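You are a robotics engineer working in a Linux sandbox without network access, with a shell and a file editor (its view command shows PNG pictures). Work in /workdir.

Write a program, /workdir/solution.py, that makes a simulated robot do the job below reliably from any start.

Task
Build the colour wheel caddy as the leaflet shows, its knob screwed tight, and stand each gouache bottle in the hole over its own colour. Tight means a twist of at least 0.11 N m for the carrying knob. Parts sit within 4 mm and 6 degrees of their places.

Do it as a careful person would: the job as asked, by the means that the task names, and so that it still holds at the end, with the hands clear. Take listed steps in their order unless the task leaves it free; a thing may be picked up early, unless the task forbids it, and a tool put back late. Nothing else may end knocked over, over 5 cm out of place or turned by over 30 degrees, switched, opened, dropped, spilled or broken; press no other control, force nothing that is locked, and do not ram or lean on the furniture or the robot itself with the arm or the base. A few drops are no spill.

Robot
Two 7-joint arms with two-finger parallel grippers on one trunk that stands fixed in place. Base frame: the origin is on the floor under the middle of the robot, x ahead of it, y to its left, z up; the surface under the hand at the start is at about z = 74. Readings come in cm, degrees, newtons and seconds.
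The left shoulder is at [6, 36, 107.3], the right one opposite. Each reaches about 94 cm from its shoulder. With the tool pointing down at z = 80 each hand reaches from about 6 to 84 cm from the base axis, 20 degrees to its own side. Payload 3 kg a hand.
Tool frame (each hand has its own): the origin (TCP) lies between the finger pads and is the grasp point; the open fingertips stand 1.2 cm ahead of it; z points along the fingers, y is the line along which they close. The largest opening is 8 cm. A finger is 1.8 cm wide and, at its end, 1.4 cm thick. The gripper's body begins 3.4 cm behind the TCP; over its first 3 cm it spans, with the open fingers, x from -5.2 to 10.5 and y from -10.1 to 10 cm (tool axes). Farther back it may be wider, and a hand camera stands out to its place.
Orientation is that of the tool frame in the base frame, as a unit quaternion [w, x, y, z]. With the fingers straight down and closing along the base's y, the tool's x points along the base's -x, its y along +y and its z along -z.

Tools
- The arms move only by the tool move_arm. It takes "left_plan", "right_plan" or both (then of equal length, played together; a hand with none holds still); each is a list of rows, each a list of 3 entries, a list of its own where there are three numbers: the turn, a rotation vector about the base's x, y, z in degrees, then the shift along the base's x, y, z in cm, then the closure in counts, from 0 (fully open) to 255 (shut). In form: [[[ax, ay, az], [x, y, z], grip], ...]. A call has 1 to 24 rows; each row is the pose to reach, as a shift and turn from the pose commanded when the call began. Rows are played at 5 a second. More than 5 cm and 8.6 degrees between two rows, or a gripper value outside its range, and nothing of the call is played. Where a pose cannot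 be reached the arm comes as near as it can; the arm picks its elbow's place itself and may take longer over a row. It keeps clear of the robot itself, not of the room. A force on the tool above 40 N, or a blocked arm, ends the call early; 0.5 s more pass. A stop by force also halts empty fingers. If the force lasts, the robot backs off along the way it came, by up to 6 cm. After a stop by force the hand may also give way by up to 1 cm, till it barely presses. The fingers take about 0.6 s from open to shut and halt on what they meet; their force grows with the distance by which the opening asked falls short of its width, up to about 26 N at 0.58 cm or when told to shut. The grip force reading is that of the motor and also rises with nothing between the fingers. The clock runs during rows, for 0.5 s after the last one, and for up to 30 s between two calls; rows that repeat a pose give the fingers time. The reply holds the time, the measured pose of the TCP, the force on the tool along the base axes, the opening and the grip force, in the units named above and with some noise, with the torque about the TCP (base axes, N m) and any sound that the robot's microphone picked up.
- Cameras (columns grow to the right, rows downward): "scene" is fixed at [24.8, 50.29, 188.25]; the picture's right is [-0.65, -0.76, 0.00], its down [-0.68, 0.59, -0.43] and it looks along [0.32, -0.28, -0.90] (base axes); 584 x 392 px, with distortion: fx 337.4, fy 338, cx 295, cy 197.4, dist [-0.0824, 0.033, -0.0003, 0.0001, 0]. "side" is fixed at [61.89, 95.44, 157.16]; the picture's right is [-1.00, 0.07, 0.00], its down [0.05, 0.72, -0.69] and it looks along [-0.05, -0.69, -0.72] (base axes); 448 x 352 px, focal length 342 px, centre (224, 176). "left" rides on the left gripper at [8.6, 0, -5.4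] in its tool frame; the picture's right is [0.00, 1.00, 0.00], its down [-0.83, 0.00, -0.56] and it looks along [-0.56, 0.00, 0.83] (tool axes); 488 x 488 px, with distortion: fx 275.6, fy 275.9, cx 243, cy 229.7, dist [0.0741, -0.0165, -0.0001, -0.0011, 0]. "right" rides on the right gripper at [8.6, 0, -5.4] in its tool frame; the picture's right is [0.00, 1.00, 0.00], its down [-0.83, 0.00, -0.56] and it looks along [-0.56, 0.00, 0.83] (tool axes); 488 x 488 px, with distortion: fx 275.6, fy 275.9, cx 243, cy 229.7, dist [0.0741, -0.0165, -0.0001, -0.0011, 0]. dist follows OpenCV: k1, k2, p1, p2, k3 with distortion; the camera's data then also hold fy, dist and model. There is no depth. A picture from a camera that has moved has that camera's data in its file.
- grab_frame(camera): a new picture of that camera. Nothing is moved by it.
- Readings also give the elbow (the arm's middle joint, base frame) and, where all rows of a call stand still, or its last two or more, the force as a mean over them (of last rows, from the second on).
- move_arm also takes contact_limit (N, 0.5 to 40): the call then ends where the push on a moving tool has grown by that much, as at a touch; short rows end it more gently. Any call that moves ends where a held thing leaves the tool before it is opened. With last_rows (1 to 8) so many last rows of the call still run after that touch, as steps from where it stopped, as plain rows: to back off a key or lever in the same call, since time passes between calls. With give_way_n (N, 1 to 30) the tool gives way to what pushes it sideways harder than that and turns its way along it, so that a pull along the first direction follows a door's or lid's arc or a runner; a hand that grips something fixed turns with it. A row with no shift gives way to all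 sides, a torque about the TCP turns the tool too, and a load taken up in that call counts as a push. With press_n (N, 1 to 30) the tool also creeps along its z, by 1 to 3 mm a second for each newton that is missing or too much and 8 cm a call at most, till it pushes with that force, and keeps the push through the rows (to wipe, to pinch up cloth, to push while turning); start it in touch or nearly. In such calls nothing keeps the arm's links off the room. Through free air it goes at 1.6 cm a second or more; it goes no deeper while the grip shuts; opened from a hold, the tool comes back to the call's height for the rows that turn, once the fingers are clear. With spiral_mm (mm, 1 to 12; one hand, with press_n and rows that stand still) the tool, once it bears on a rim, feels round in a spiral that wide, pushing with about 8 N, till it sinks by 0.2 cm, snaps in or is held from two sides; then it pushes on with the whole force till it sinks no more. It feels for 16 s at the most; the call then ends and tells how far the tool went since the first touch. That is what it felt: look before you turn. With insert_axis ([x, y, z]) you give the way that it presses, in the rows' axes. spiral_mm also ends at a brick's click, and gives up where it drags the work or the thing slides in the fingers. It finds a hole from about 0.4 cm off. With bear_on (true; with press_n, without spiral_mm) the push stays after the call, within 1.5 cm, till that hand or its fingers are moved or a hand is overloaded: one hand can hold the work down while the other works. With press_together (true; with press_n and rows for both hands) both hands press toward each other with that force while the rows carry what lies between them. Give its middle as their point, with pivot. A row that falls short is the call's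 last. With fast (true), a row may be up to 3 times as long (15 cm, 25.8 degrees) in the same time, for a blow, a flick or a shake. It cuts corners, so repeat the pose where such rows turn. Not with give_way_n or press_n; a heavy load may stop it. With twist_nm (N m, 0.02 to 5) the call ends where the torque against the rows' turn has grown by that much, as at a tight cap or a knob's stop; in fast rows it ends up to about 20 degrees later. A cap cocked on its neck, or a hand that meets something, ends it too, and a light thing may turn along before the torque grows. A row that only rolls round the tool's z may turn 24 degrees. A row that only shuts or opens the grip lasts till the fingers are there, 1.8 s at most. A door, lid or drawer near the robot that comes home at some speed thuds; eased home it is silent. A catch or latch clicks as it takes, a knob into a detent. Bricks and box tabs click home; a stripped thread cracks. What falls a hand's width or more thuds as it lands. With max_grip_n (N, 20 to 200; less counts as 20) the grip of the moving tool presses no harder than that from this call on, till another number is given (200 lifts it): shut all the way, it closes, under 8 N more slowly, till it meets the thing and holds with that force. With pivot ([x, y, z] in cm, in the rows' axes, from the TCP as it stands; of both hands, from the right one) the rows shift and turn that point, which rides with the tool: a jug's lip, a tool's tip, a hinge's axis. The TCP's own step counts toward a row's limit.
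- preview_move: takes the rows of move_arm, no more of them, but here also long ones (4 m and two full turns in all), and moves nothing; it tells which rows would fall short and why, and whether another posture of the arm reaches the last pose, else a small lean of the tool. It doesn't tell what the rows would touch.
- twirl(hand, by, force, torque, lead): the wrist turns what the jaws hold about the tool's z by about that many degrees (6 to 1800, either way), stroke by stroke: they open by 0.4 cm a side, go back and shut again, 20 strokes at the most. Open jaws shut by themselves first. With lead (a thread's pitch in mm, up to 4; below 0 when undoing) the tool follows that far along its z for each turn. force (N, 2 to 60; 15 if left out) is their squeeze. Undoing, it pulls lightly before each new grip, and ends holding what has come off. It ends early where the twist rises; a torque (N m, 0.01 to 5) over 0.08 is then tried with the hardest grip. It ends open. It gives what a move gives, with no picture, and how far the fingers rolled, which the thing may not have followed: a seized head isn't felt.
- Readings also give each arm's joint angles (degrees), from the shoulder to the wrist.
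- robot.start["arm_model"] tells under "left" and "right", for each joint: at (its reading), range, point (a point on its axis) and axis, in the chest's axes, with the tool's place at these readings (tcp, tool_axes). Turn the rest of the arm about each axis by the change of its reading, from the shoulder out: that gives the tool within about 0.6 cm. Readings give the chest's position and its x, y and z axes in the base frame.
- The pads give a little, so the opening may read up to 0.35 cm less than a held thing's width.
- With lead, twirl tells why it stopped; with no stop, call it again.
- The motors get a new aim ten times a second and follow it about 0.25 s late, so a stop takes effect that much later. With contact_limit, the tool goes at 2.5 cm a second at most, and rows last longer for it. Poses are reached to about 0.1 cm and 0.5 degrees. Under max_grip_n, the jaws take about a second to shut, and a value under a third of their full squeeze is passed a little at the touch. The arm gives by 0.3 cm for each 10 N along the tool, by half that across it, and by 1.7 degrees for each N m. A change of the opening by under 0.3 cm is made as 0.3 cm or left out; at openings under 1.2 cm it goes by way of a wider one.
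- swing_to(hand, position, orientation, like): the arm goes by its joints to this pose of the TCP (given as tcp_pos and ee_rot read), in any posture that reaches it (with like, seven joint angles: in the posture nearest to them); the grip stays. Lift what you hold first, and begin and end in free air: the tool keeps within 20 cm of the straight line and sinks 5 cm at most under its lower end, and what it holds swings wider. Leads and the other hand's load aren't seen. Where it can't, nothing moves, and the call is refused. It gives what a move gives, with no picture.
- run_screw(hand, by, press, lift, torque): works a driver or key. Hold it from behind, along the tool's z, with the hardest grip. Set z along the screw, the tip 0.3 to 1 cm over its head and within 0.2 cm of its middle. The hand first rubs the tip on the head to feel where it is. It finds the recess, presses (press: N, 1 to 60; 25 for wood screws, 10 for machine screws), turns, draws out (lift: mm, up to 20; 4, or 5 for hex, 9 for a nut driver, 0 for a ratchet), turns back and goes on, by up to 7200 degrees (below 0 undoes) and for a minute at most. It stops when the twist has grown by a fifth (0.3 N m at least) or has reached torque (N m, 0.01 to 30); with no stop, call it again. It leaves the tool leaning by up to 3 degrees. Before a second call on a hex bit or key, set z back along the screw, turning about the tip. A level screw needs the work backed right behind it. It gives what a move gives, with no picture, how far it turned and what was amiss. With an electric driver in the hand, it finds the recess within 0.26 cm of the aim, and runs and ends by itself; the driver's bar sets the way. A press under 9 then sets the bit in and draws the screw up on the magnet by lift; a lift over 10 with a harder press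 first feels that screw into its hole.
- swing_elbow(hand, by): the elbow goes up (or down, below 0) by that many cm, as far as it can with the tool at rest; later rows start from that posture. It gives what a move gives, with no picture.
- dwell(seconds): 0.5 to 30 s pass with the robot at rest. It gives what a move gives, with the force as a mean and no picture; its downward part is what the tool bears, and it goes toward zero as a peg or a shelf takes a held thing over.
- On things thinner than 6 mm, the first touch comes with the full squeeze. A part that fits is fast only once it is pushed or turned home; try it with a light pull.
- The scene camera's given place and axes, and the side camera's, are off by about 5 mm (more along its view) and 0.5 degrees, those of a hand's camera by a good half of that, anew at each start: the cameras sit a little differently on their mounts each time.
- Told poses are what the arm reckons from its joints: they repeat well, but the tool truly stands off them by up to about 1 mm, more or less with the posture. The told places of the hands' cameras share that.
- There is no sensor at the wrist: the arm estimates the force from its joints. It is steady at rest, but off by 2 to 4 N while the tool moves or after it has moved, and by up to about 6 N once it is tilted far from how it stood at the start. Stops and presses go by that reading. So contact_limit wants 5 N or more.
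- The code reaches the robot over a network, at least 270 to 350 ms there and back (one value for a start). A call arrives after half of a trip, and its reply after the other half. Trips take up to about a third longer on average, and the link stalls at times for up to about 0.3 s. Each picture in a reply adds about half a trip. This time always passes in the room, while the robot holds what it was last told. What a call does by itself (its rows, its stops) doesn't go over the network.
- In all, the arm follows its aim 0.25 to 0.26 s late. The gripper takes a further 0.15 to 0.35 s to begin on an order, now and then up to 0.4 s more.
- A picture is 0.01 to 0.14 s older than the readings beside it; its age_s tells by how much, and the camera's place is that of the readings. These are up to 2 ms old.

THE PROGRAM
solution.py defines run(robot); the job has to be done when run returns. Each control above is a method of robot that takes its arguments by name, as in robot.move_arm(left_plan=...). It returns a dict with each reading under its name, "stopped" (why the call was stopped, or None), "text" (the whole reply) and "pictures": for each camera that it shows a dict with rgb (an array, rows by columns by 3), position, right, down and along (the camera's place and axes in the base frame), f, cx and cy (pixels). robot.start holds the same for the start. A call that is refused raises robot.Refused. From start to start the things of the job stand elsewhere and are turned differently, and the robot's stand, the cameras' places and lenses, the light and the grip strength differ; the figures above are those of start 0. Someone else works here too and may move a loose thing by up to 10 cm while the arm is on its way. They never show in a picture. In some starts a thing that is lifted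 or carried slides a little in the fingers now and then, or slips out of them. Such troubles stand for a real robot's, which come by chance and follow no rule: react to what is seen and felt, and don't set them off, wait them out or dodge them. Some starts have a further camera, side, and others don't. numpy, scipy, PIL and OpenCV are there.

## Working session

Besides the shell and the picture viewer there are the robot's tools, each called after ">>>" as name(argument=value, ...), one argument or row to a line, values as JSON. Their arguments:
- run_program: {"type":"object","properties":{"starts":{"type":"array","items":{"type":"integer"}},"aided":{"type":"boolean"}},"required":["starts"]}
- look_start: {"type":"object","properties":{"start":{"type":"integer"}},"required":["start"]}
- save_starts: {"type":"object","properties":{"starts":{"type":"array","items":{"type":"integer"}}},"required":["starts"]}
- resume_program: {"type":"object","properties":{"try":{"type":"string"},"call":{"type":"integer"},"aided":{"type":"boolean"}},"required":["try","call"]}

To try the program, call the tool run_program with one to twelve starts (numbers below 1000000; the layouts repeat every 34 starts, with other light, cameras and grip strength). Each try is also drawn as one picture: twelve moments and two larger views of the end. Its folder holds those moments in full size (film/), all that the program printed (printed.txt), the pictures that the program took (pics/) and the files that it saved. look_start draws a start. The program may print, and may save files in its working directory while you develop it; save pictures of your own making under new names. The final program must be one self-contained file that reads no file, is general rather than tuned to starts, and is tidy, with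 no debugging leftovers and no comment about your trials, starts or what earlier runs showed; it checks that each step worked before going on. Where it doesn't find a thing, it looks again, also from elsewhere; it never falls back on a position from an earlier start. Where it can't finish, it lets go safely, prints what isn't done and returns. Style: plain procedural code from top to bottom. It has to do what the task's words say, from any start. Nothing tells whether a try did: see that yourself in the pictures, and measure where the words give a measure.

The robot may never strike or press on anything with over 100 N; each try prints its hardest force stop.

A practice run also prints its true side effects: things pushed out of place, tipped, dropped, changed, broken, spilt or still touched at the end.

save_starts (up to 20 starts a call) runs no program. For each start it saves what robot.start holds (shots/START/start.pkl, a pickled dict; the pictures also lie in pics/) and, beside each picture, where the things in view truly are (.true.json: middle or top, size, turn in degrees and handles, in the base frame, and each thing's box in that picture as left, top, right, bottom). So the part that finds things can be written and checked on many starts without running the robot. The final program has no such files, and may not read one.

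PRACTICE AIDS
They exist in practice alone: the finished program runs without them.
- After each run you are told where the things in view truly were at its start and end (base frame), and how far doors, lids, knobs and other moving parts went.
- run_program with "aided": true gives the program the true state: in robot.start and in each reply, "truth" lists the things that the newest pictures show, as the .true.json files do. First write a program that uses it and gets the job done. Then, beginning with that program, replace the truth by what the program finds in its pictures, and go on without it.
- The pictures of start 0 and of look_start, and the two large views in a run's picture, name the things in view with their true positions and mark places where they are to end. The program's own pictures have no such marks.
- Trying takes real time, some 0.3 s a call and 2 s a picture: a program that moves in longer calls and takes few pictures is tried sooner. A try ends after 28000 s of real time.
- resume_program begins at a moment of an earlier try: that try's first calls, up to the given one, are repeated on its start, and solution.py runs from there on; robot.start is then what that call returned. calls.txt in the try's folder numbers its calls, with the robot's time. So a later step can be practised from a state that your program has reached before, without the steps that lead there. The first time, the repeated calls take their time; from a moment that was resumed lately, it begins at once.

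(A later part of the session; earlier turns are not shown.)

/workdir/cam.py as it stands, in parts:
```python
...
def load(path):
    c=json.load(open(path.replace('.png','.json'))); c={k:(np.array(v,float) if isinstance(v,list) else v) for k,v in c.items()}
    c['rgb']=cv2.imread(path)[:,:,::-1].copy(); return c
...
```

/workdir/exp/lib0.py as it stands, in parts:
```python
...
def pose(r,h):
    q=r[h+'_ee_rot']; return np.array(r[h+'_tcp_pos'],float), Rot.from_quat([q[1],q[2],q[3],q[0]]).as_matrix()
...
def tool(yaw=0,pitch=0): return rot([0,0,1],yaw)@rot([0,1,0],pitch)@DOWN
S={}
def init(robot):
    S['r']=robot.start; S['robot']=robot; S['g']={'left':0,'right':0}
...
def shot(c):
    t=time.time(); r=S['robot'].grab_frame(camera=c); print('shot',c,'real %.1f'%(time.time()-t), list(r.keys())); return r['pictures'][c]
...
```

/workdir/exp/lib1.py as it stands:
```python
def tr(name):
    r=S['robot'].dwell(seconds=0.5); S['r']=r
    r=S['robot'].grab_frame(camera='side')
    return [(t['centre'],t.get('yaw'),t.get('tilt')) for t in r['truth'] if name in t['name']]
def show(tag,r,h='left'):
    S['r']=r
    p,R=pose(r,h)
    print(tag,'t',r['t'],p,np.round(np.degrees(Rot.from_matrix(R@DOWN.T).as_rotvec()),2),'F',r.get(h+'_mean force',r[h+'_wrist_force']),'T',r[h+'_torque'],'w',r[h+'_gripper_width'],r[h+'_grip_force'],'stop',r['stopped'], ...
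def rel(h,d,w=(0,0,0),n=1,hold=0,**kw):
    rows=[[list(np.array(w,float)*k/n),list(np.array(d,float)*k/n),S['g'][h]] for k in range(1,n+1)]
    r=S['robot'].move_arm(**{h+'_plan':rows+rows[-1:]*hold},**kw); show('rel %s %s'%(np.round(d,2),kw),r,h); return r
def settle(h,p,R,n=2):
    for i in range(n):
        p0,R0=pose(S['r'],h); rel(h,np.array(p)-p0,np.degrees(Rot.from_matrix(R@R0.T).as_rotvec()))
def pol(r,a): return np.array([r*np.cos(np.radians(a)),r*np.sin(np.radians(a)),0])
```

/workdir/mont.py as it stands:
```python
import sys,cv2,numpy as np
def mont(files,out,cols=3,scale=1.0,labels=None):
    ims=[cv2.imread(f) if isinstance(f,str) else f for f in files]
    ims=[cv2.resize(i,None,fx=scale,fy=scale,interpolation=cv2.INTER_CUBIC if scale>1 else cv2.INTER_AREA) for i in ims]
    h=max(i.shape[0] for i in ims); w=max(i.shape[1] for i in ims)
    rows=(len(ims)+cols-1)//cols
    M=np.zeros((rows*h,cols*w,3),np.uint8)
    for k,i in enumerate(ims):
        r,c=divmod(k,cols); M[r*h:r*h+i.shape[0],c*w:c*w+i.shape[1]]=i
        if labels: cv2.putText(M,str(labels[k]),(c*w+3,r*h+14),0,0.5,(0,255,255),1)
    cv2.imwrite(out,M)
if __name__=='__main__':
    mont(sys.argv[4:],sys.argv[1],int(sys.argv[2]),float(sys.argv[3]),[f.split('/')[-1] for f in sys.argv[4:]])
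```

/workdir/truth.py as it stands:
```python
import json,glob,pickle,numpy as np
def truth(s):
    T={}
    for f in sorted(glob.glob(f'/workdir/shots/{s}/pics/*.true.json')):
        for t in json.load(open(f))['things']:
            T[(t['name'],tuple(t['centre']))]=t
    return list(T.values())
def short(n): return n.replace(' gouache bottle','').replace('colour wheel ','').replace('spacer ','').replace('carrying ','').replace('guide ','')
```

```bash
cd /workdir; grep -E "^(rel|go|\[|the left)" runs/005_start0/printed.txt | sed -e "s/{'stopped in.*//" -e 's/pics \[\] real.*//' -e 's/, (\[44.1, 26.7, 74.8\], 98.0, 90)//' -e 's/; the commanded pose.*//'| head -75 | cut -c1-260
```

```text
go left [41.1 44.3 90. ] -> [41.1, 44.32, 89.98] t 1.8 stop None 
rel [0 0 0] {} t 2.9 [41.11 44.34 89.99] [ 0.    0.11 -0.11] F [-0.38, -0.44, -0.17] T [0.06, -0.08, -0.02] w 3.31 0.0 stop None {}
rel [0 0 0] {} t 4.0 [41.11 44.33 89.99] [ 0.    0.11 -0.11] F [-0.38, -0.43, -0.18] T [0.06, -0.08, 0.01] w 3.31 0.1 stop None {}
rel [0 0 0] {} t 5.1 [41.11 44.33 89.99] [ 0.    0.11 -0.11] F [-0.39, -0.44, -0.18] T [0.05, -0.1, 0.01] w 3.31 0.0 stop None {}
rel [0.03 0.   0.  ] {} t 6.2 [41.11 44.33 89.99] [ 0.    0.11 -0.11] F [-0.5, -0.3, -0.2] T [0.03, -0.1, -0.01] w 3.31 0.1 stop None {}
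rel [0.03 0.   0.  ] {} t 7.2 [41.11 44.33 89.99] [ 0.    0.11 -0.11] F [-0.6, -0.5, -0.2] T [0.07, -0.11, 0.0] w 3.31 0.0 stop None {}
rel [0.03 0.   0.  ] {} t 8.4 [41.11 44.34 89.99] [ 0.    0.11 -0.11] F [-0.5, -0.4, -0.3] T [0.04, -0.09, 0.02] w 3.31 0.1 stop None {}
rel [0.  0.1 0. ] {} t 9.6 [41.16 44.42 89.99] [ 0.    0.11 -0.11] F [0.5, -0.2, 0.4] T [0.02, 0.01, -0.01] w 3.31 0.2 stop None {}
rel [0.  0.1 0. ] {} t 10.9 [41.17 44.55 90.  ] [ 0.    0.11 -0.11] F [-0.4, -0.5, -0.1] T [0.02, -0.07, -0.07] w 3.31 0.0 stop None {}
rel [0.  0.1 0. ] {} t 12.0 [41.25 44.63 90.01] [ 0.    0.11 -0.11] F [-0.4, -0.6, 0.2] T [-0.06, -0.09, -0.07] w 3.31 0.0 stop None {}
rel [-0.15 -0.33 -0.01] {} t 13.2 [41.01 44.27 90.01] [ 0.    0.11 -0.11] F [-0.9, 0.2, 0.1] T [-0.11, -0.14, -0.08] w 3.31 0.1 stop None {}
rel [ 0.09  0.03 -0.01] {} t 14.3 [41.1  44.34 90.03] [ 0.    0.11 -0.11] F [-0.4, -0.1, -0.4] T [-0.11, -0.1, -0.04] w 3.31 0.0 stop None {}
rel [ 0.   -0.04 -0.03] {} t 15.4 [41.14 44.29 89.98] [ 0.11 -0.46  0.34] F [-0.1, -0.7, -0.4] T [-0.07, 0.02, -0.08] w 3.31 0.0 stop None {}
go left [41.1 44.3 90. ] -> [41.03, 44.3, 89.93] t 16.6 stop None 
go left [41.25 44.3  78.4 ] -> [41.25, 44.27, 78.43] t 18.3 stop None 
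rel [ 0.    0.03 -0.03] {} t 19.4 [41.31 44.34 78.47] [-0.11  0.11  0.  ] F [-0.3, -0.8, 0.5] T [0.07, -0.15, -0.04] w 3.31 0.0 stop None {}
rel [0 0 0] {} t 21.1 [41.31 44.34 78.47] [0.   0.11 0.  ] F [-0.25, -0.82, 0.48] T [0.06, -0.13, -0.04] w 1.43 25.7 stop None {}
go left [41.25 44.3  90.  ] -> [41.26, 44.29, 89.95] t 22.6 stop None 
[([35.8, 54.8, 76.8], 166.0, 0), ([41.0, 44.3, 88.3], -67.0, 1), ([32.6, 33.7, 76.8], 30.0, 0)] [41.25, 44.29, 89.97]
go left [63.63 24.94 90.  ] -> [63.61, 24.93, 89.98] t 27.9 stop None 
go left [63.63 24.94 81.57] -> [63.64, 24.96, 81.63] t 29.2 stop None 
rel [-0.01 -0.02 -0.06] {} t 30.3 [63.62 24.9  81.5 ] [ 0.12  0.24 62.67] F [0.4, -1.4, 0.5] T [0.15, 0.0, -0.05] w 1.43 25.5 stop None {}
rel [0.01 0.04 0.07] {} t 31.4 [63.62 24.93 81.62] [ 0.12  0.36 62.67] F [0.2, 0.3, -0.1] T [0.01, 0.01, -0.05] w 1.43 25.7 stop None {}
[63.6264037  24.93674255 76.77      ] [([35.8, 54.8, 76.8], 166.0, 0), ([63.5, 24.7, 80.0], -4.0, 1), ([32.6, 33.7, 76.8], 30.0, 0)]
rel [ 0.   0.  -1.5] {'contact_limit': 6} t 36.0 [63.63 24.93 81.21] [ 0.12  0.36 62.67] F [-1.5, -0.5, 3.1] T [0.19, 0.19, -0.04] w 1.43 25.9 stop stopped in row 4 (left hand): the force on the tool changed by as much as was asked
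[([35.8, 54.8, 76.8], 166.0, 0), ([63.6, 24.7, 79.6], -4.0, 0), ([32.6, 33.7, 76.8], 30.0, 0)]
rel [0 0 0] {'press_n': 15, 'spiral_mm': 4} t 53.4 [63.72 25.34 80.26] [-0.12 -0.24 62.67] F [-0.89, -0.28, 7.66] T [-0.02, 0.11, -0.09] w 1.43 25.9 stop stopped in row 4 (left hand): it sank and bears again, or is held from two sides
the left tool went since the first touch: [0.05, 0.4, -0.96]
[([35.8, 54.8, 76.8], 166.0, 0), ([63.6, 25.1, 78.8], 1.0, 2), ([32.6, 33.7, 76.8], 30.0, 0)] [([62.1, 22.0, 79.4], 18.0, 0)]
rel [0 0 0] {} t 60.0 [63.73 25.34 80.26] [-0.12 -0.24 62.67] F [0.07, -0.91, 0.5] T [-0.02, 0.1, -0.08] w 2.62 0.1 stop None {}
go left [63.73 25.34 92.  ] -> [63.71, 25.36, 91.99] t 61.5 stop None 
[([35.8, 54.8, 76.8], 166.0, 0), ([63.6, 25.0, 78.8], 1.0, 0), ([32.6, 33.7, 76.8], 30.0, 0)]
go left [35.8 54.8 90. ] -> [35.8, 54.69, 90.01] t 66.6 stop None 
go left [35.8 54.8 78.4] -> [35.8, 54.88, 78.41] t 68.1 stop None 
rel [ 0.   -0.08 -0.01] {} t 69.3 [35.8  54.86 78.44] [0.11 0.   0.  ] F [0.4, -0.6, 0.4] T [0.12, 0.05, -0.07] w 3.33 0.0 stop None {}
rel [0 0 0] {} t 71.1 [35.8  54.85 78.45] [0.11 0.   0.  ] F [0.45, -0.67, 0.65] T [0.14, 0.06, -0.07] w 1.43 25.7 stop None {}
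go left [35.8 54.8 90. ] -> [35.81, 54.77, 89.96] t 72.6 stop None 
[([35.9, 54.7, 88.4], 167.0, 1), ([63.6, 25.0, 78.8], 1.0, 0), ([32.6, 33.7, 76.8], 30.0, 0)] [35.81, 54.76, 89.96]
go left [59.06 23.47 90.  ] -> [59.05, 23.59, 90.08] t 78.7 stop None 
go left [59.18 23.47 81.57] -> [59.15, 23.49, 81.6] t 80.0 stop None 
rel [ 0.03 -0.02 -0.03] {} t 81.9 [59.2  23.33 81.5 ] [  0.     0.23 -27.07] F [-0.1, 0.6, 0.5] T [-0.03, -0.03, -0.01] w 1.43 25.7 stop None {}
rel [-0.02  0.14  0.07] {} t 83.0 [59.29 23.43 81.5 ] [  0.     0.23 -27.07] F [0.4, -0.7, 0.4] T [0.05, 0.03, -0.01] w 1.43 26.3 stop None {}
[59.06325745 23.4664037  76.77      ] [([59.3, 23.4, 79.9], 140.0, 1), ([63.6, 25.0, 78.8], 1.0, 0), ([32.6, 33.7, 76.8], 30.0, 0)]
rel [ 0.   0.  -1.5] {'contact_limit': 6} t 87.4 [59.23 23.48 81.17] [  0.     0.23 -27.07] F [0.7, -0.2, 0.2] T [0.04, 0.1, -0.07] w 1.43 25.6 stop stopped in row 4 (left hand): the force on the tool changed by as much as was asked
[([59.2, 23.5, 79.6], 140.0, 1), ([63.6, 25.0, 78.8], 1.0, 0), ([32.6, 33.7, 76.8], 30.0, 0)]
rel [0 0 0] {'press_n': 15, 'spiral_mm': 4} t 92.5 [59.23 23.42 80.37] [  0.    -0.35 -27.54] F [-1.72, -0.15, 8.32] T [-0.08, -0.16, -0.08] w 1.43 26.0 stop stopped in row 4 (left hand): it sank and bears again, or is held from two sides
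the left tool went since the first touch: [-0.03, -0.02, -0.78]
[([59.2, 23.4, 78.8], 141.0, 3), ([63.6, 25.0, 78.8], 1.0, 0), ([32.6, 33.7, 76.8], 30.0, 0)] [([62.1, 22.0, 79.4], 18.0, 0)]
rel [0 0 0] {} t 99.1 [59.25 23.42 80.38] [  0.    -0.46 -27.54] F [-1.31, 0.21, -0.25] T [-0.06, -0.17, -0.07] w 2.62 0.1 stop None {}
go left [59.25 23.42 92.  ] -> [59.26, 23.42, 91.97] t 100.7 stop None 
[([59.8, 35.8, 75.4], -82.0, 90), ([63.6, 25.0, 78.8], 1.0, 0), ([32.6, 33.7, 76.8], 30.0, 0)]
go left [32.6 33.7 90. ] -> [32.52, 33.71, 90.0] t 106.8 stop None 
go left [32.4 33.7 78.4] -> [32.52, 33.69, 78.43] t 108.4 stop None 
rel [-0.12  0.01 -0.03] {} t 109.5 [32.39 33.68 78.36] [-0.23 -0.11  0.23] F [-0.5, -0.8, 0.0] T [0.08, 0.01, -0.07] w 3.33 0.0 stop None {}
rel [0 0 0] {} t 111.2 [32.4  33.67 78.36] [-0.23 -0.11 -0.34] F [-0.63, -1.18, -0.31] T [0.15, -0.06, -0.05] w 1.43 25.7 stop None {}
go left [32.4 33.7 90. ] -> [32.33, 33.76, 90.01] t 112.7 stop None 
[([59.8, 35.8, 75.4], -82.0, 90), ([63.6, 25.0, 78.8], 1.0, 0), ([32.6, 33.8, 88.5], 30.0, 1)] [32.35, 33.76, 90.01]
go left [60.53 18.9  90.  ] -> [60.57, 18.9, 90.03] t 117.9 stop None 
go left [60.53 19.15 81.57] -> [60.52, 19.1, 81.52] t 119.2 stop None 
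rel [0.01 0.05 0.05] {} t 120.4 [60.57 19.15 81.62] [ 0.   -0.12 62.93] F [-1.5, -0.7, 0.6] T [-0.11, -0.19, 0.05] w 1.43 25.7 stop None {}
rel [-0.04  0.   -0.05] {} t 121.7 [60.45 19.18 81.57] [ 0.36  0.12 62.42] F [-0.1, -1.3, 0.6] T [0.11, -0.05, 0.01] w 1.43 26.1 stop None {}
[60.5335963  18.90325745 76.77      ] [([59.8, 35.8, 75.4], -82.0, 90), ([63.6, 25.0, 78.8], 1.0, 0), ([60.6, 19.4, 80.0], 93.0, 1)]
rel [ 0.   0.  -1.5] {'contact_limit': 6} t 126.1 [60.49 19.15 81.16] [ 0.24  0.   62.52] F [0.2, -0.3, -0.1] T [0.02, -0.06, -0.06] w 1.43 26.0 stop stopped in row 4 (left hand): the force on the tool changed by as much as was asked
[([59.8, 35.8, 75.4], -82.0, 90), ([63.6, 25.0, 78.8], 1.0, 0), ([60.6, 19.4, 79.6], 93.0, 1)]
rel [0 0 0] {'press_n': 15, 'spiral_mm': 4} t 136.1 [60.31 18.72 80.28] [-0.12 -0.24 62.52] F [-0.2, -0.32, 7.55] T [-0.07, -0.18, -0.1] w 1.43 26.4 stop stopped in row 4 (left hand): it sank and bears again, or is held from two sides
the left tool went since the first touch: [-0.15, -0.43, -0.88]
[([59.8, 35.8, 75.4], -82.0, 90), ([63.6, 25.0, 78.8], 1.0, 0), ([60.5, 18.9, 78.8], 92.0, 1)] [([62.1, 22.0, 79.4], 18.0, 0)]
rel [0 0 0] {} t 142.1 [60.31 18.71 80.28] [-0.24 -0.24 62.52] F [-0.64, 0.08, -0.04] T [-0.08, -0.18, -0.09] w 2.62 0.1 stop None {}
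go left [60.31 18.71 92.  ] -> [60.31, 18.71, 92.03] t 143.7 stop None 
[([59.8, 35.8, 75.4], -82.0, 90), ([63.6, 25.0, 78.8], 1.0, 0), ([60.5, 19.0, 78.8], 92.0, 0)]
go left [62.08 21.92 92.  ] -> [62.08, 21.9, 92.03] t 148.1 stop None 
go left [62.08 21.92 83.3 ] -> [62.09, 21.99, 83.31] t 149.5 stop None 
rel [0 0 0] {} t 151.6 [62.09 21.95 83.32] [0.11 0.11 0.11] F [-0.92, 0.61, -0.03] T [-0.12, -0.23, -0.02] w 0.72 25.9 stop None {}
rel [0 0 1] {} t 153.7 [62.   21.93 84.3 ] [0.23 0.11 0.11] F [0.04, -0.37, -5.01] T [0.07, 0.02, -0.14] w 0.74 26.3 stop None {}
[([62.0, 22.0, 80.4], 18.0, 0)]
```

```bash
cd /workdir; ls runs/005_start0/film runs/005_start0/pics/*.png | tr '\n' ' '; python3 mont.py v/a.png 4 1 $(ls runs/005_start0/pics/*left.png | tail -n +2 | head -8)
```

```text
runs/005_start0/pics/000_left.png runs/005_start0/pics/000_right.png runs/005_start0/pics/000_scene.png runs/005_start0/pics/000_side.png runs/005_start0/pics/023_left.png runs/005_start0/pics/025_side.png runs/005_start0/pics/031_left.png runs/005_start0/pics/034_side.png runs/005_start0/pics/037_side.png runs/005_start0/pics/041_side.png runs/005_start0/pics/043_side.png runs/005_start0/pics/044_left.png runs/005_start0/pics/049_side.png runs/005_start0/pics/057_left.png runs/005_start0/pics/059_side.png runs/005_start0/pics/065_left.png runs/005_start0/pics/068_side.png runs/005_start0/pics/071_side.png runs/005_start0/pics/075_side.png runs/005_start0/pics/077_side.png runs/005_start0/pics/078_left.png runs/005_start0/pics/083_side.png runs/005_start0/pics/091_left.png runs/005_start0/pics/093_side.png runs/005_start0/pics/099_left.png runs/005_start0/pics/101_side.png runs/005_start0/pics/105_side.png runs/005_start0/pics/109_side.png runs/005_start0/pics/111_side.png runs/005_start0/pics/112_left.png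 runs/005_start0/pics/117_side.png runs/005_start0/pics/124_side.png runs/005_start0/pics/128_side.png runs/005_start0/pics/131_side.png  runs/005_start0/film: 00_0s.png 01_11s.png 02_23s.png 03_53s.png 04_67s.png 05_79s.png 06_92s.png 07_107s.png 08_119s.png 09_144s.png 10_160s.png 11_169s.png 
```

View /workdir/runs/005_start0/film.png

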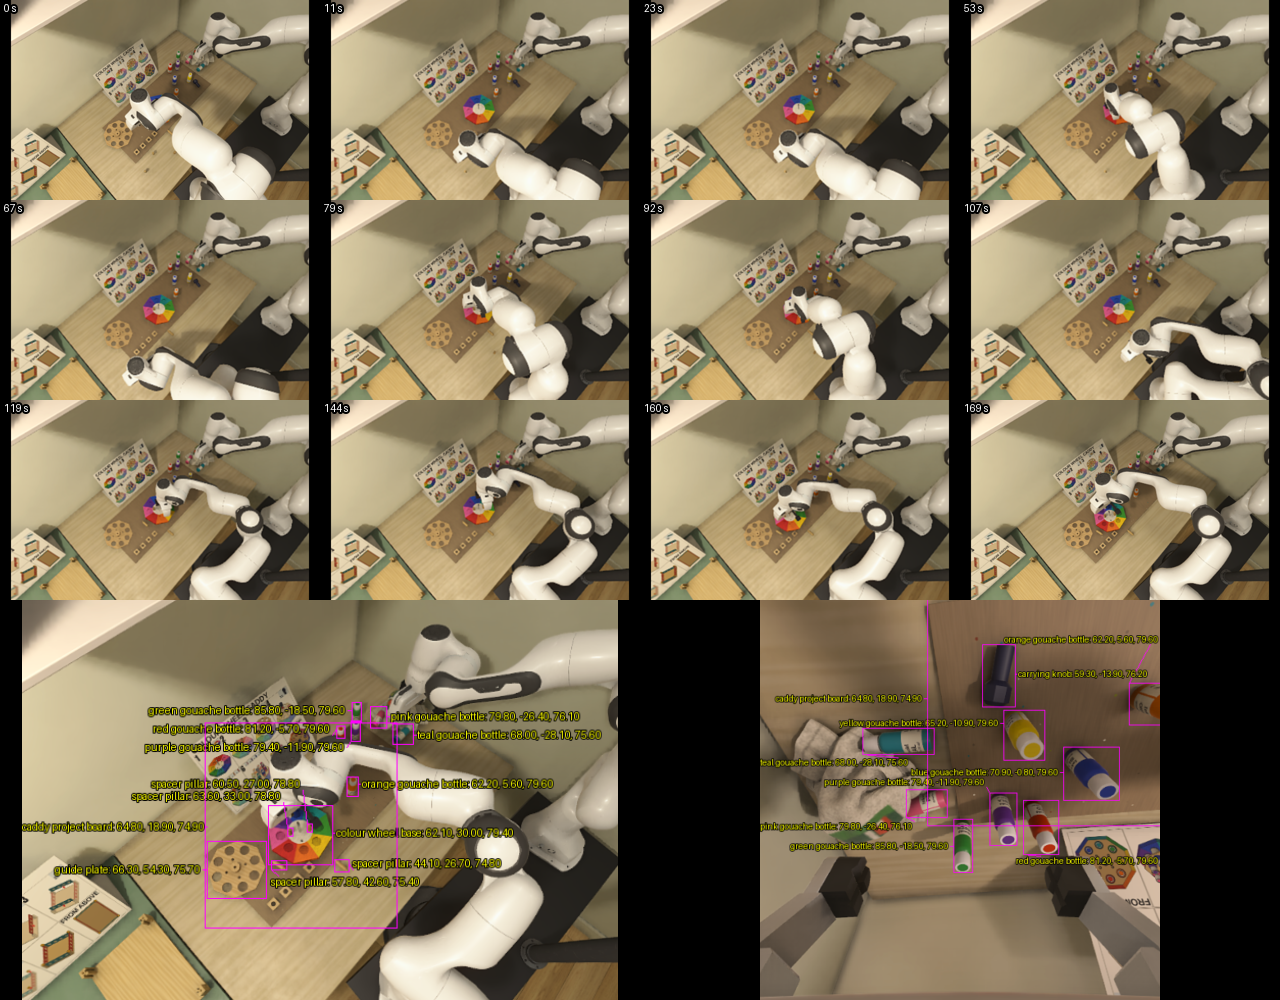

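View /workdir/v/a.png

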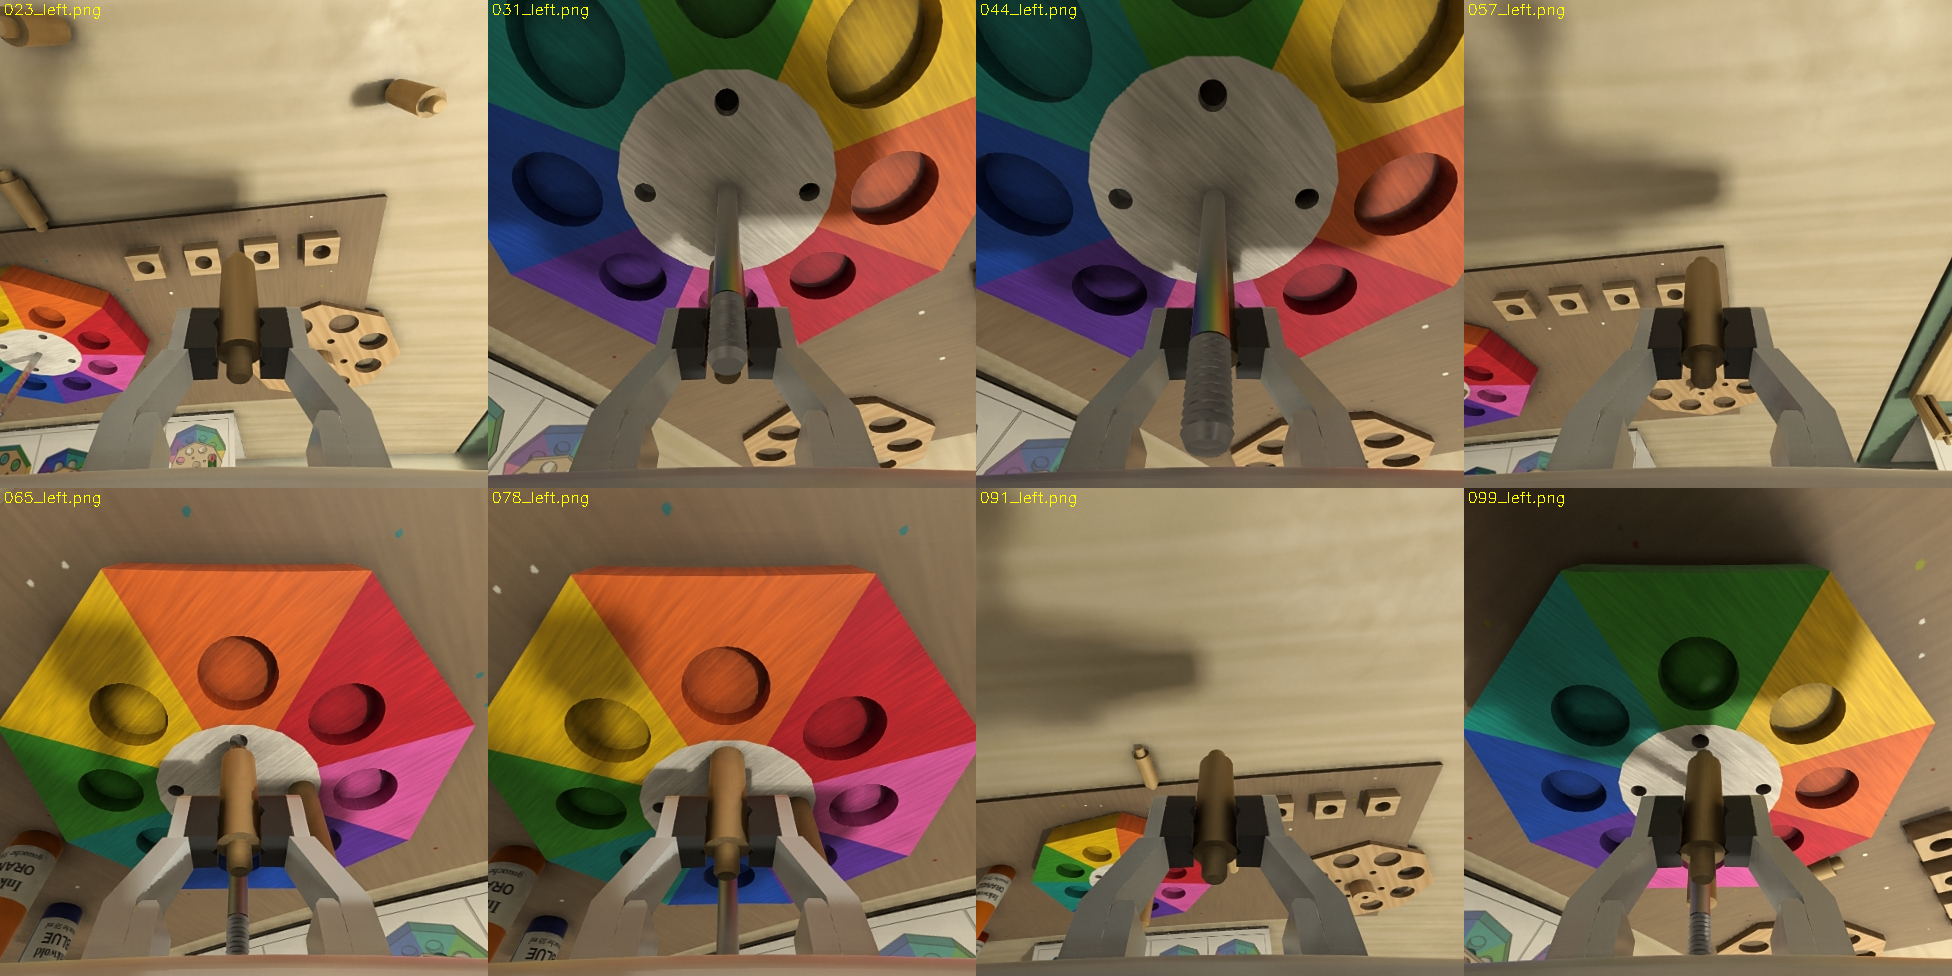

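```bash
cd /workdir; sed -n 62,82p runs/005_start0/calls.txt | tr '\n' ';'; cat exp/lib0.py exp/lib1.py > solution.py; cat >> solution.py <<'E'
def run(robot):
    init(robot)
    h='left'; S['g'][h]=255
    print(tr('pillar'))
    S['g'][h]=170; r=rel(h,[0,0,0],hold=1); print(r['text'][-200:])
    print(tr('pillar')); shot(h)
    for i in range(3):
        r=rel(h,[0,0,1]); print(tr('pillar')); shot(h)
    r=rel(h,[0,0,8],n=2); print(tr('pillar'))
E
```

```text
62 94.3 s grab_frame;63 96.0 s dwell;64 96.4 s grab_frame;65 97.1 s grab_frame;66 99.1 s move_arm;67 100.7 s move_arm;68 102.2 s dwell;69 102.6 s grab_frame;70 106.8 s move_arm;71 108.4 s move_arm;72 109.5 s move_arm;73 111.2 s move_arm;74 112.7 s move_arm;75 113.2 s grab_frame;76 114.7 s dwell;77 115.2 s grab_frame;78 117.9 s move_arm;79 119.2 s move_arm;80 120.4 s move_arm;81 121.7 s move_arm;82 122.2 s grab_frame;
```

>>> resume_program(
  try="005_start0",
  call=65,
  aided=true,
)

```text
start 0: the program ran to its end; ended at 118 s after 21 calls; force stops 1, the hardest at 282 N; side effects: none; picture: runs/006_start0/film.png
truly, at the start (base frame, cm): colour wheel base middle [62.1, 21.9, 79.4], turned 18.0 degrees; spacer pillar middle [35.8, 54.8, 76.8], turned 166.0 degrees; spacer pillar middle [41.1, 44.3, 76.8], turned -67.0 degrees; spacer pillar middle [32.6, 33.7, 76.8], turned 30.0 degrees; spacer pillar middle [44.1, 26.7, 74.8], turned 98.0 degrees; guide plate middle [66.3, 54.3, 75.7], turned -150.0 degrees; red gouache bottle middle [81.2, -5.7, 79.6], turned 145.0 degrees; orange gouache bottle middle [62.2, 5.6, 79.6], turned 154.0 degrees; yellow gouache bottle middle [65.2, -10.9, 79.6], turned 89.0 degrees; green gouache bottle middle [85.8, -18.5, 79.6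], turned -27.0 degrees; teal gouache bottle middle [68.0, -28.1, 75.6], turned -175.0 degrees; blue gouache bottle middle [70.9, -0.8, 79.6], turned 101.0 degrees; purple gouache bottle middle [79.4, -11.9, 79.6], turned -36.0 degrees; pink gouache bottle middle [79.8, -26.4, 76.1], turned 15.0 degrees; carrying knob middle [59.3, -13.4, 76.2], turned 175.0 degrees; painted t-shirt middle [76.1, -34.2, 76.9], its own corners (two of the hem, then the upper outer ends) [[74.7, -26.2, 74.2], [76.3, -33.4, 74.1], [66.9, -40.1, 74.1], [83.1, -27.8, 74.1]], the middle of its top edge [74.7, -42.8, 74.5], 21% lying open
truly, at the end (base frame, cm): colour wheel base middle [61.9, 21.6, 79.4], turned 20.0 degrees; spacer pillar middle [60.3, 28.3, 77.4], turned -123.0 degrees; spacer pillar middle [64.6, 16.2, 77.6], turned -96.0 degrees; spacer pillar middle [32.6, 33.7, 76.8], turned 30.0 degrees; spacer pillar middle [44.1, 26.7, 74.8], turned 98.0 degrees; guide plate middle [66.3, 54.3, 75.7], turned -150.0 degrees; red gouache bottle middle [81.2, -5.7, 79.6], turned 145.0 degrees; orange gouache bottle middle [62.2, 5.6, 79.6], turned 154.0 degrees; yellow gouache bottle middle [65.2, -10.9, 79.6], turned 89.0 degrees; green gouache bottle middle [85.8, -18.5, 79.6], turned -27.0 degrees; teal gouache bottle middle [68.0, -28.1, 75.6], turned -175.0 degrees; blue gouache bottle middle [70.9, -0.8, 79.6], turned 101.0 degrees; purple gouache bottle middle [79.4, -11.9, 79.6], turned -36.0 degrees; pink gouache bottle middle [79.8, -26.4, 76.1], turned 15.0 degrees; carrying knob middle [59.3, -13.9, 76.2], turned -127.0 degrees; caddy project board middle [64.8, 18.9, 74.9], turned -84.0 degrees
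[([59.2, 23.4, 78.8], 141.0, 3), ([63.6, 25.0, 78.8], 1.0, 0), ([32.6, 33.7, 76.8], 30.0, 0), ([44.1, 26.7, 74.8], 98.0, 90)]
rel [0 0 0] {} t 101.0 [61.48 22.72 82.49] [  0.12  -5.09 -27.78] F [-0.12, -0.08, 0.6] T [0.19, -0.14, 0.0] w 2.62 0.0 stop stopped in row 2 (left hand): the force on the tool passed its limit at 282 N (the readings are from after the stop); the commanded pose is now the measured one {'stops so far': '1, the hardest at 282 N', 'stopped in row 2 (left hand)': 'the force on the tool passed its limit at 282 N (the readings are from after the stop); the commanded pose is now the measured one'}
]
stops so far: 1, the hardest at 282 N
stopped in row 2 (left hand): the force on the tool passed its limit at 282 N (the readings are from after the stop); the commanded pose is now the measured one
[([60.3, 28.3, 77.4], -123.0, 85), ([64.6, 16.2, 77.6], -96.0, 90), ([32.6, 33.7, 76.8], 30.0, 0), ([44.1, 26.7, 74.8], 98.0, 90)]
shot left real 0.9 ['stopped', 'text', 'taken', 'truth', 'pictures']
rel [0 0 1] {} t 104.8 [61.42 22.74 83.41] [  0.12  -5.21 -27.78] F [-0.8, -0.4, -0.4] T [0.1, -0.17, -0.07] w 2.62 0.0 stop None {'stops so far': '1, the hardest at 282 N'}
[([60.3, 28.3, 77.4], -123.0, 85), ([64.6, 16.2, 77.6], -96.0, 90), ([32.6, 33.7, 76.8], 30.0, 0), ([44.1, 26.7, 74.8], 98.0, 90)]
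shot left real 0.8 ['stopped', 'text', 'taken', 'truth', 'pictures']
rel [0 0 1] {} t 108.6 [61.48 22.74 84.39] [  0.12  -5.21 -27.78] F [-0.2, 0.6, -0.2] T [-0.01, -0.07, -0.08] w 2.62 0.1 stop None {'stops so far': '1, the hardest at 282 N'}
[([60.3, 28.3, 77.4], -123.0, 85), ([64.6, 16.2, 77.6], -96.0, 90), ([32.6, 33.7, 76.8], 30.0, 0), ([44.1, 26.7, 74.8], 98.0, 90)]
shot left real 1.1 ['stopped', 'text', 'taken', 'truth', 'pictures']
rel [0 0 1] {} t 112.3 [61.44 22.74 85.41] [  0.12  -5.21 -27.78] F [-0.6, -0.1, -0.3] T [0.12, -0.19, -0.07] w 2.62 0.0 stop None {'stops so far': '1, the hardest at 282 N'}
[([60.3, 28.3, 77.4], -123.0, 85), ([64.6, 16.2, 77.6], -96.0, 90), ([32.6, 33.7, 76.8], 30.0, 0), ([44.1, 26.7, 74.8], 98.0, 90)]
shot left real 0.7 ['stopped', 'text', 'taken', 'truth', 'pictures']
rel [0 0 8] {} t 116.3 [61.46 22.69 93.47] [  0.12  -5.21 -27.78] F [-0.2, -0.2, -0.3] T [0.08, -0.14, 0.09] w 2.62 0.0 stop None {'stops so far': '1, the hardest at 282 N'}
[([60.3, 28.3, 77.4], -123.0, 85), ([64.6, 16.2, 77.6], -96.0, 90), ([32.6, 33.7, 76.8], 30.0, 0), ([44.1, 26.7, 74.8], 98.0, 90)]
```

```bash
cd /workdir; cat exp/lib0.py exp/lib1.py > solution.py; cat >> solution.py <<'E'
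def run(robot):
    init(robot)
    h='left'; S['g'][h]=255
    print(tr('pillar')[:2])
    r=rel(h,[0,0,0.2],hold=2); print(tr('pillar')[:2])
    S['g'][h]=170; r=rel(h,[0,0,0],hold=1)
    print(tr('pillar')[:2]); 
    r=rel(h,[0,0,0],hold=10); print(tr('pillar')[:2])
    S['g'][h]=255; r=rel(h,[0,0,0],hold=1); print(tr('pillar')[:2])
    for i in range(4):
        r=rel(h,[0,0,0.15],hold=2); print(tr('pillar')[:2])
E
```

```text
(no output)
```

>>> resume_program(
  try="005_start0",
  call=65,
  aided=true,
)

```text
start 0: the program ran to its end; ended at 130 s after 26 calls; force stops 0; side effects: caddy pillar0 is still touched; picture: runs/007_start0/film.png
truly, at the start (base frame, cm): colour wheel base middle [62.1, 21.9, 79.4], turned 18.0 degrees; spacer pillar middle [35.8, 54.8, 76.8], turned 166.0 degrees; spacer pillar middle [41.1, 44.3, 76.8], turned -67.0 degrees; spacer pillar middle [32.6, 33.7, 76.8], turned 30.0 degrees; spacer pillar middle [44.1, 26.7, 74.8], turned 98.0 degrees; guide plate middle [66.3, 54.3, 75.7], turned -150.0 degrees; red gouache bottle middle [81.2, -5.7, 79.6], turned 145.0 degrees; orange gouache bottle middle [62.2, 5.6, 79.6], turned 154.0 degrees; yellow gouache bottle middle [65.2, -10.9, 79.6], turned 89.0 degrees; green gouache bottle middle [85.8, -18.5, 79.6], turned -27.0 degrees; teal gouache bottle middle [68.0, -28.1, 75.6], turned -175.0 degrees; blue gouache bottle middle [70.9, -0.8, 79.6], turned 101.0 degrees; purple gouache bottle middle [79.4, -11.9, 79.6], turned -36.0 degrees; pink gouache bottle middle [79.8, -26.4, 76.1], turned 15.0 degrees; carrying knob middle [59.3, -13.4, 76.2], turned 175.0 degrees; painted t-shirt middle [76.1, -34.2, 76.9], its own corners (two of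 the hem, then the upper outer ends) [[74.7, -26.2, 74.2], [76.3, -33.4, 74.1], [66.9, -40.1, 74.1], [83.1, -27.8, 74.1]], the middle of its top edge [74.7, -42.8, 74.5], 21% lying open
truly, at the end (base frame, cm): colour wheel base middle [62.1, 22.0, 79.4], turned 18.0 degrees; spacer pillar middle [59.1, 23.5, 79.3], turned 142.0 degrees; spacer pillar middle [63.6, 25.0, 78.8], turned 1.0 degrees; spacer pillar middle [32.6, 33.7, 76.8], turned 30.0 degrees; spacer pillar middle [44.1, 26.7, 74.8], turned 98.0 degrees; guide plate middle [66.3, 54.3, 75.7], turned -150.0 degrees; red gouache bottle middle [81.2, -5.7, 79.6], turned 145.0 degrees; orange gouache bottle middle [62.2, 5.6, 79.6], turned 154.0 degrees; yellow gouache bottle middle [65.2, -10.9, 79.6], turned 89.0 degrees; green gouache bottle middle [85.8, -18.5, 79.6], turned -27.0 degrees; teal gouache bottle middle [68.0, -28.1, 75.6], turned -175.0 degrees; blue gouache bottle middle [70.9, -0.8, 79.6], turned 101.0 degrees; purple gouache bottle middle [79.4, -11.9, 79.6], turned -36.0 degrees; pink gouache bottle middle [79.8, -26.4, 76.1], turned 15.0 degrees; carrying knob middle [59.3, -13.9, 76.2], turned -127.0 degrees; caddy project board middle [64.8, 18.9, 74.9], turned -84.0 degrees
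[([59.2, 23.4, 78.8], 141.0, 3), ([63.6, 25.0, 78.8], 1.0, 0)]
rel [0.  0.  0.2] {} t 100.9 [59.25 23.41 80.57] [  0.    -0.46 -27.54] F [-0.28, 0.31, -0.43] T [-0.07, -0.02, -0.11] w 1.43 25.9 stop None {}
[([59.2, 23.4, 79.0], 141.0, 3), ([63.6, 25.0, 78.8], 1.0, 0)]
rel [0 0 0] {} t 104.8 [59.25 23.41 80.57] [  0.    -0.46 -27.54] F [-0.23, 0.31, -0.42] T [-0.06, -0.01, -0.11] w 2.62 0.2 stop None {}
[([59.1, 23.5, 78.8], 141.0, 0), ([63.6, 25.0, 78.8], 1.0, 0)]
rel [0 0 0] {} t 110.0 [59.25 23.41 80.57] [  0.    -0.46 -27.54] F [-0.21, 0.3, -0.44] T [-0.06, -0.02, -0.13] w 2.62 0.1 stop None {}
[([59.1, 23.5, 78.8], 141.0, 0), ([63.6, 25.0, 78.8], 1.0, 0)]
rel [0 0 0] {} t 113.9 [59.25 23.41 80.57] [  0.    -0.46 -27.54] F [-0.27, 0.35, -0.44] T [-0.07, -0.05, -0.12] w 1.43 26.3 stop None {}
[([59.1, 23.5, 78.8], 142.0, 0), ([63.6, 25.0, 78.8], 1.0, 0)]
rel [0.   0.   0.15] {} t 117.5 [59.25 23.42 80.68] [  0.    -0.46 -27.54] F [-0.62, -0.2, -0.13] T [0.03, -0.12, -0.13] w 1.43 26.5 stop None {}
[([59.1, 23.5, 78.9], 142.0, 0), ([63.6, 25.0, 78.8], 1.0, 0)]
rel [0.   0.   0.15] {} t 121.0 [59.23 23.41 80.8 ] [  0.    -0.46 -27.54] F [-0.37, -0.62, -0.07] T [0.06, -0.13, -0.16] w 1.43 25.8 stop None {}
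[([59.1, 23.5, 79.0], 142.0, 0), ([63.6, 25.0, 78.8], 1.0, 0)]
rel [0.   0.   0.15] {} t 124.5 [59.23 23.4  81.01] [  0.    -0.46 -27.54] F [0.11, 0.7, -0.17] T [-0.13, -0.04, -0.19] w 1.43 26.6 stop None {}
[([59.1, 23.5, 79.2], 142.0, 0), ([63.6, 25.0, 78.8], 1.0, 0)]
rel [0.   0.   0.15] {} t 128.1 [59.25 23.42 81.11] [  0.    -0.46 -27.54] F [-0.01, 1.0, -0.08] T [-0.11, -0.07, -0.18] w 1.43 26.4 stop None {}
[([59.1, 23.5, 79.3], 142.0, 0), ([63.6, 25.0, 78.8], 1.0, 0)]
```

```bash
cd /workdir; python3 - <<'E'
import pickle,numpy as np
from truth import *
from scipy.spatial.transform import Rotation as Rot
np.set_printoptions(precision=2,suppress=True,linewidth=200)
rows={'left':[],'right':[]}
for s in range(34):
    d=pickle.load(open(f'shots/{s}/start.pkl','rb'))
    for h in('left','right'):
        q=d[h+'_ee_rot'];R=Rot.from_quat([*q[1:],q[0]]).as_matrix();c=d['pictures'][h]
        rows[h].append([*d[h+'_tcp_pos'],*(R.T@(c['position']-d[h+'_tcp_pos'])),*(R.T@c['along']),c['f'],c['cx'],c['cy'],c['rgb'].shape[0],c['rgb'].shape[1],*c.get('dist',[0,0])[:2],R[2,2],R[1,1],d['chest position'][2],d[h+'_gripper_width']])
for h in rows: a=np.array(rows[h]); print(h); print(a.min(0)); print(a.max(0))
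A={}
for s in range(34):
    for t in truth(s):
        n=short(t['name']); n='bottle' if 'bottle' in t['name'] else n
        A.setdefault(n,[]).append(t['centre'])
for n,v in A.items(): print(n,np.min(v,0),np.max(v,0))
print(set(tuple(pickle.load(open(f'shots/{s}/start.pkl','rb'))['pictures']['scene']['rgb'].shape) for s in range(34)))
E
```

```text
left
[ 40.51   3.8   98.98   8.54  -0.03  -5.48  -0.56  -0.     0.83 275.6  243.   229.7  488.   488.     0.07  -0.02  -1.     1.   107.28   7.99]
[ 67.86  37.27 110.11   8.63   0.04  -5.39  -0.56   0.     0.83 275.6  243.   229.7  488.   488.     0.07  -0.02  -1.     1.   107.32   8.02]
right
[ 40.46 -39.69  98.27   8.58  -0.07  -5.52  -0.56  -0.     0.83 275.6  243.   229.7  488.   488.     0.07  -0.02  -1.     1.   107.28   7.99]
[ 65.1  -17.44 110.33   8.64  -0.    -5.43  -0.56   0.     0.83 275.6  243.   229.7  488.   488.     0.07  -0.02  -1.     1.   107.32   8.02]
base [62.1 -6.8 78.2] [79.6 22.5 80.3]
pillar [ 32.6 -21.2  73.9] [69.6 55.5 78.3]
plate [65.3 21.9 74.8] [85.2 54.6 76.6]
bottle [ 58.1 -50.6  74.8] [93.1 27.3 80.4]
knob [ 39.8 -42.5  74.7] [68.3 -6.  77. ]
painted t-shirt [ 66.8 -60.8  76.3] [ 78.1 -34.2  77.8]
caddy project board [64.3 -8.2 74. ] [75.3 18.5 75.9]
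{(392, 584, 3)}
```

```bash
mkdir -p /workdir/src; cd /workdir; cat > exp/kin.py <<'E'
UP=np.array([0,0,1.])
def unit(v):
    v=np.asarray(v,float); return v/np.maximum(np.linalg.norm(v,axis=-1,keepdims=True),1e-9)
def forward(hand,q):
    m=S['robot'].start['arm_model'][hand]; q=np.atleast_2d(q); n=len(q)
    R=np.tile(np.eye(3),(n,1,1)); t=np.zeros((n,3)); pts=[];axs=[]
    for j in range(7):
        a=unit(m['axis'][j]); p=np.array(m['point'][j])
        pts.append(R@p+t); axs.append(R@a)
        M=Rot.from_rotvec(np.radians(q[:,j]-m['at'][j])[:,None]*a).as_matrix()
        t=t+np.einsum('nij,nj->ni',R,p-M@p); R=R@M
    c=np.array(S['robot'].start['chest position'])
    return R@np.array(m['tcp'])+t+c,R@np.array(m['tool_axes']).T,np.stack(pts,1)+c,np.stack(axs,1)
def inverse(hand,P,R,seed,it=40):
    lim=np.array(S['robot'].start['arm_model'][hand]['range']); q=np.array(np.atleast_2d(seed),float)
    for i in range(it):
        p,r,pts,axs=forward(hand,q)
        e=np.c_[P-p,20*Rot.from_matrix(R@r.transpose(0,2,1)).as_rotvec()]
        J=np.concatenate([np.cross(axs,p[:,None]-pts),20*axs],2).transpose(0,2,1)
        Ji=J.transpose(0,2,1)@np.linalg.inv(J@J.transpose(0,2,1)+1.0*np.eye(6))
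        b=np.zeros_like(q); b[:,2]=-np.radians(q[:,2])*.5*(i<it-6)
        dq=b+np.einsum('nij,nj->ni',Ji,e-np.einsum('nij,nj->ni',J,b))
        dq/=np.maximum(1,np.abs(dq).max(1,keepdims=True)/.4)
        q=np.clip(q+np.degrees(dq),lim[:,0]+3,lim[:,1]-3)
    return q,np.linalg.norm(e,axis=1)
def swing(h,p,R,yaw=0):
    sgn=1 if h=='left' else -1
    az=np.degrees(np.arctan2(p[1]-36*sgn,p[0]-6))
    q,e=inverse(h,np.array(p,float),R,[-sgn*az,15,0,110,0,50,sgn*(yaw-az)])
    x=Rot.from_matrix(R).as_quat(); q0=S['r'][h+'_joint angles']; t0=S['r']['t']; t=time.time()
    try: r=S['robot'].swing_to(hand=h,position=list(p),orientation=[x[3],*x[:3]],like=list(q[0]))
    except S['robot'].Refused as ex: print('REFUSED',ex,q,e); return
    S['r']=r
    print('swing',h,np.round(p,1),'err',np.round(r[h+'_tcp_pos']-np.array(p),2),'like',np.round(q[0]),'got',np.round(r[h+'_joint angles']),'dq',np.round(np.abs(q[0]-q0).max()),'dt %.1f real %.1f'%(r['t']-t0,time.time()-t),r['stopped'],[k for k in r if not k.startswith(('left_','right_','chest','left joints','right joints')) and k not in('t','text','truth','pictures','stopped')])
E
cat exp/lib0.py exp/lib1.py exp/kin.py > solution.py; cat >> solution.py <<'E'
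def run(robot):
    init(robot)
    T=robot.start['truth']; B=np.array([t['centre'] for t in T if 'base' in t['name']][0])
    V={}
    def snap(h,tag):
        r=robot.grab_frame(camera=h); V[tag]=dict(r['pictures'][h],tool=pose(S['r'],h),width=S['r'][h+'_gripper_width'],hand=h)
    swing('right',[40,-34,104],tool())
    for i,(x,y) in enumerate([(42,48),(66,46),(66,22),(42,24),(42,0),(64,0)]):
        swing('left',[x,y,103],tool(0,10)); snap('left','L%d'%i)
    for h,sg in(('left',1),('right',-1)):
        sh=np.array([6,36*sg]); d=B[:2]-sh; L=np.linalg.norm(d); c=sh+d/L*min(L,70); az=np.degrees(np.arctan2(d[1],d[0]))
        for i,dy in enumerate((0,-70,70)):
            swing(h,[c[0],c[1],97],tool(az+dy),az+dy); snap(h,'c%s%d'%(h,i))
        swing(h,[c[0]-6,c[1],95],tool(az,25),az); snap(h,'c%s3'%h)
        if h=='left':
            swing('left',[40,40,104],tool())
            for i,(x,y) in enumerate([(42,-34),(66,-34),(78,-24),(66,-14),(42,-12)]):
                swing('right',[x,y,103],tool(0,10)); snap('right','R%d'%i)
    swing('right',[55,-25,110],tool(0,-65)); snap('right','up')
    pickle.dump(dict(V=V,truth=T),open('views.pkl','wb'))
E
```

```text
(no output)
```

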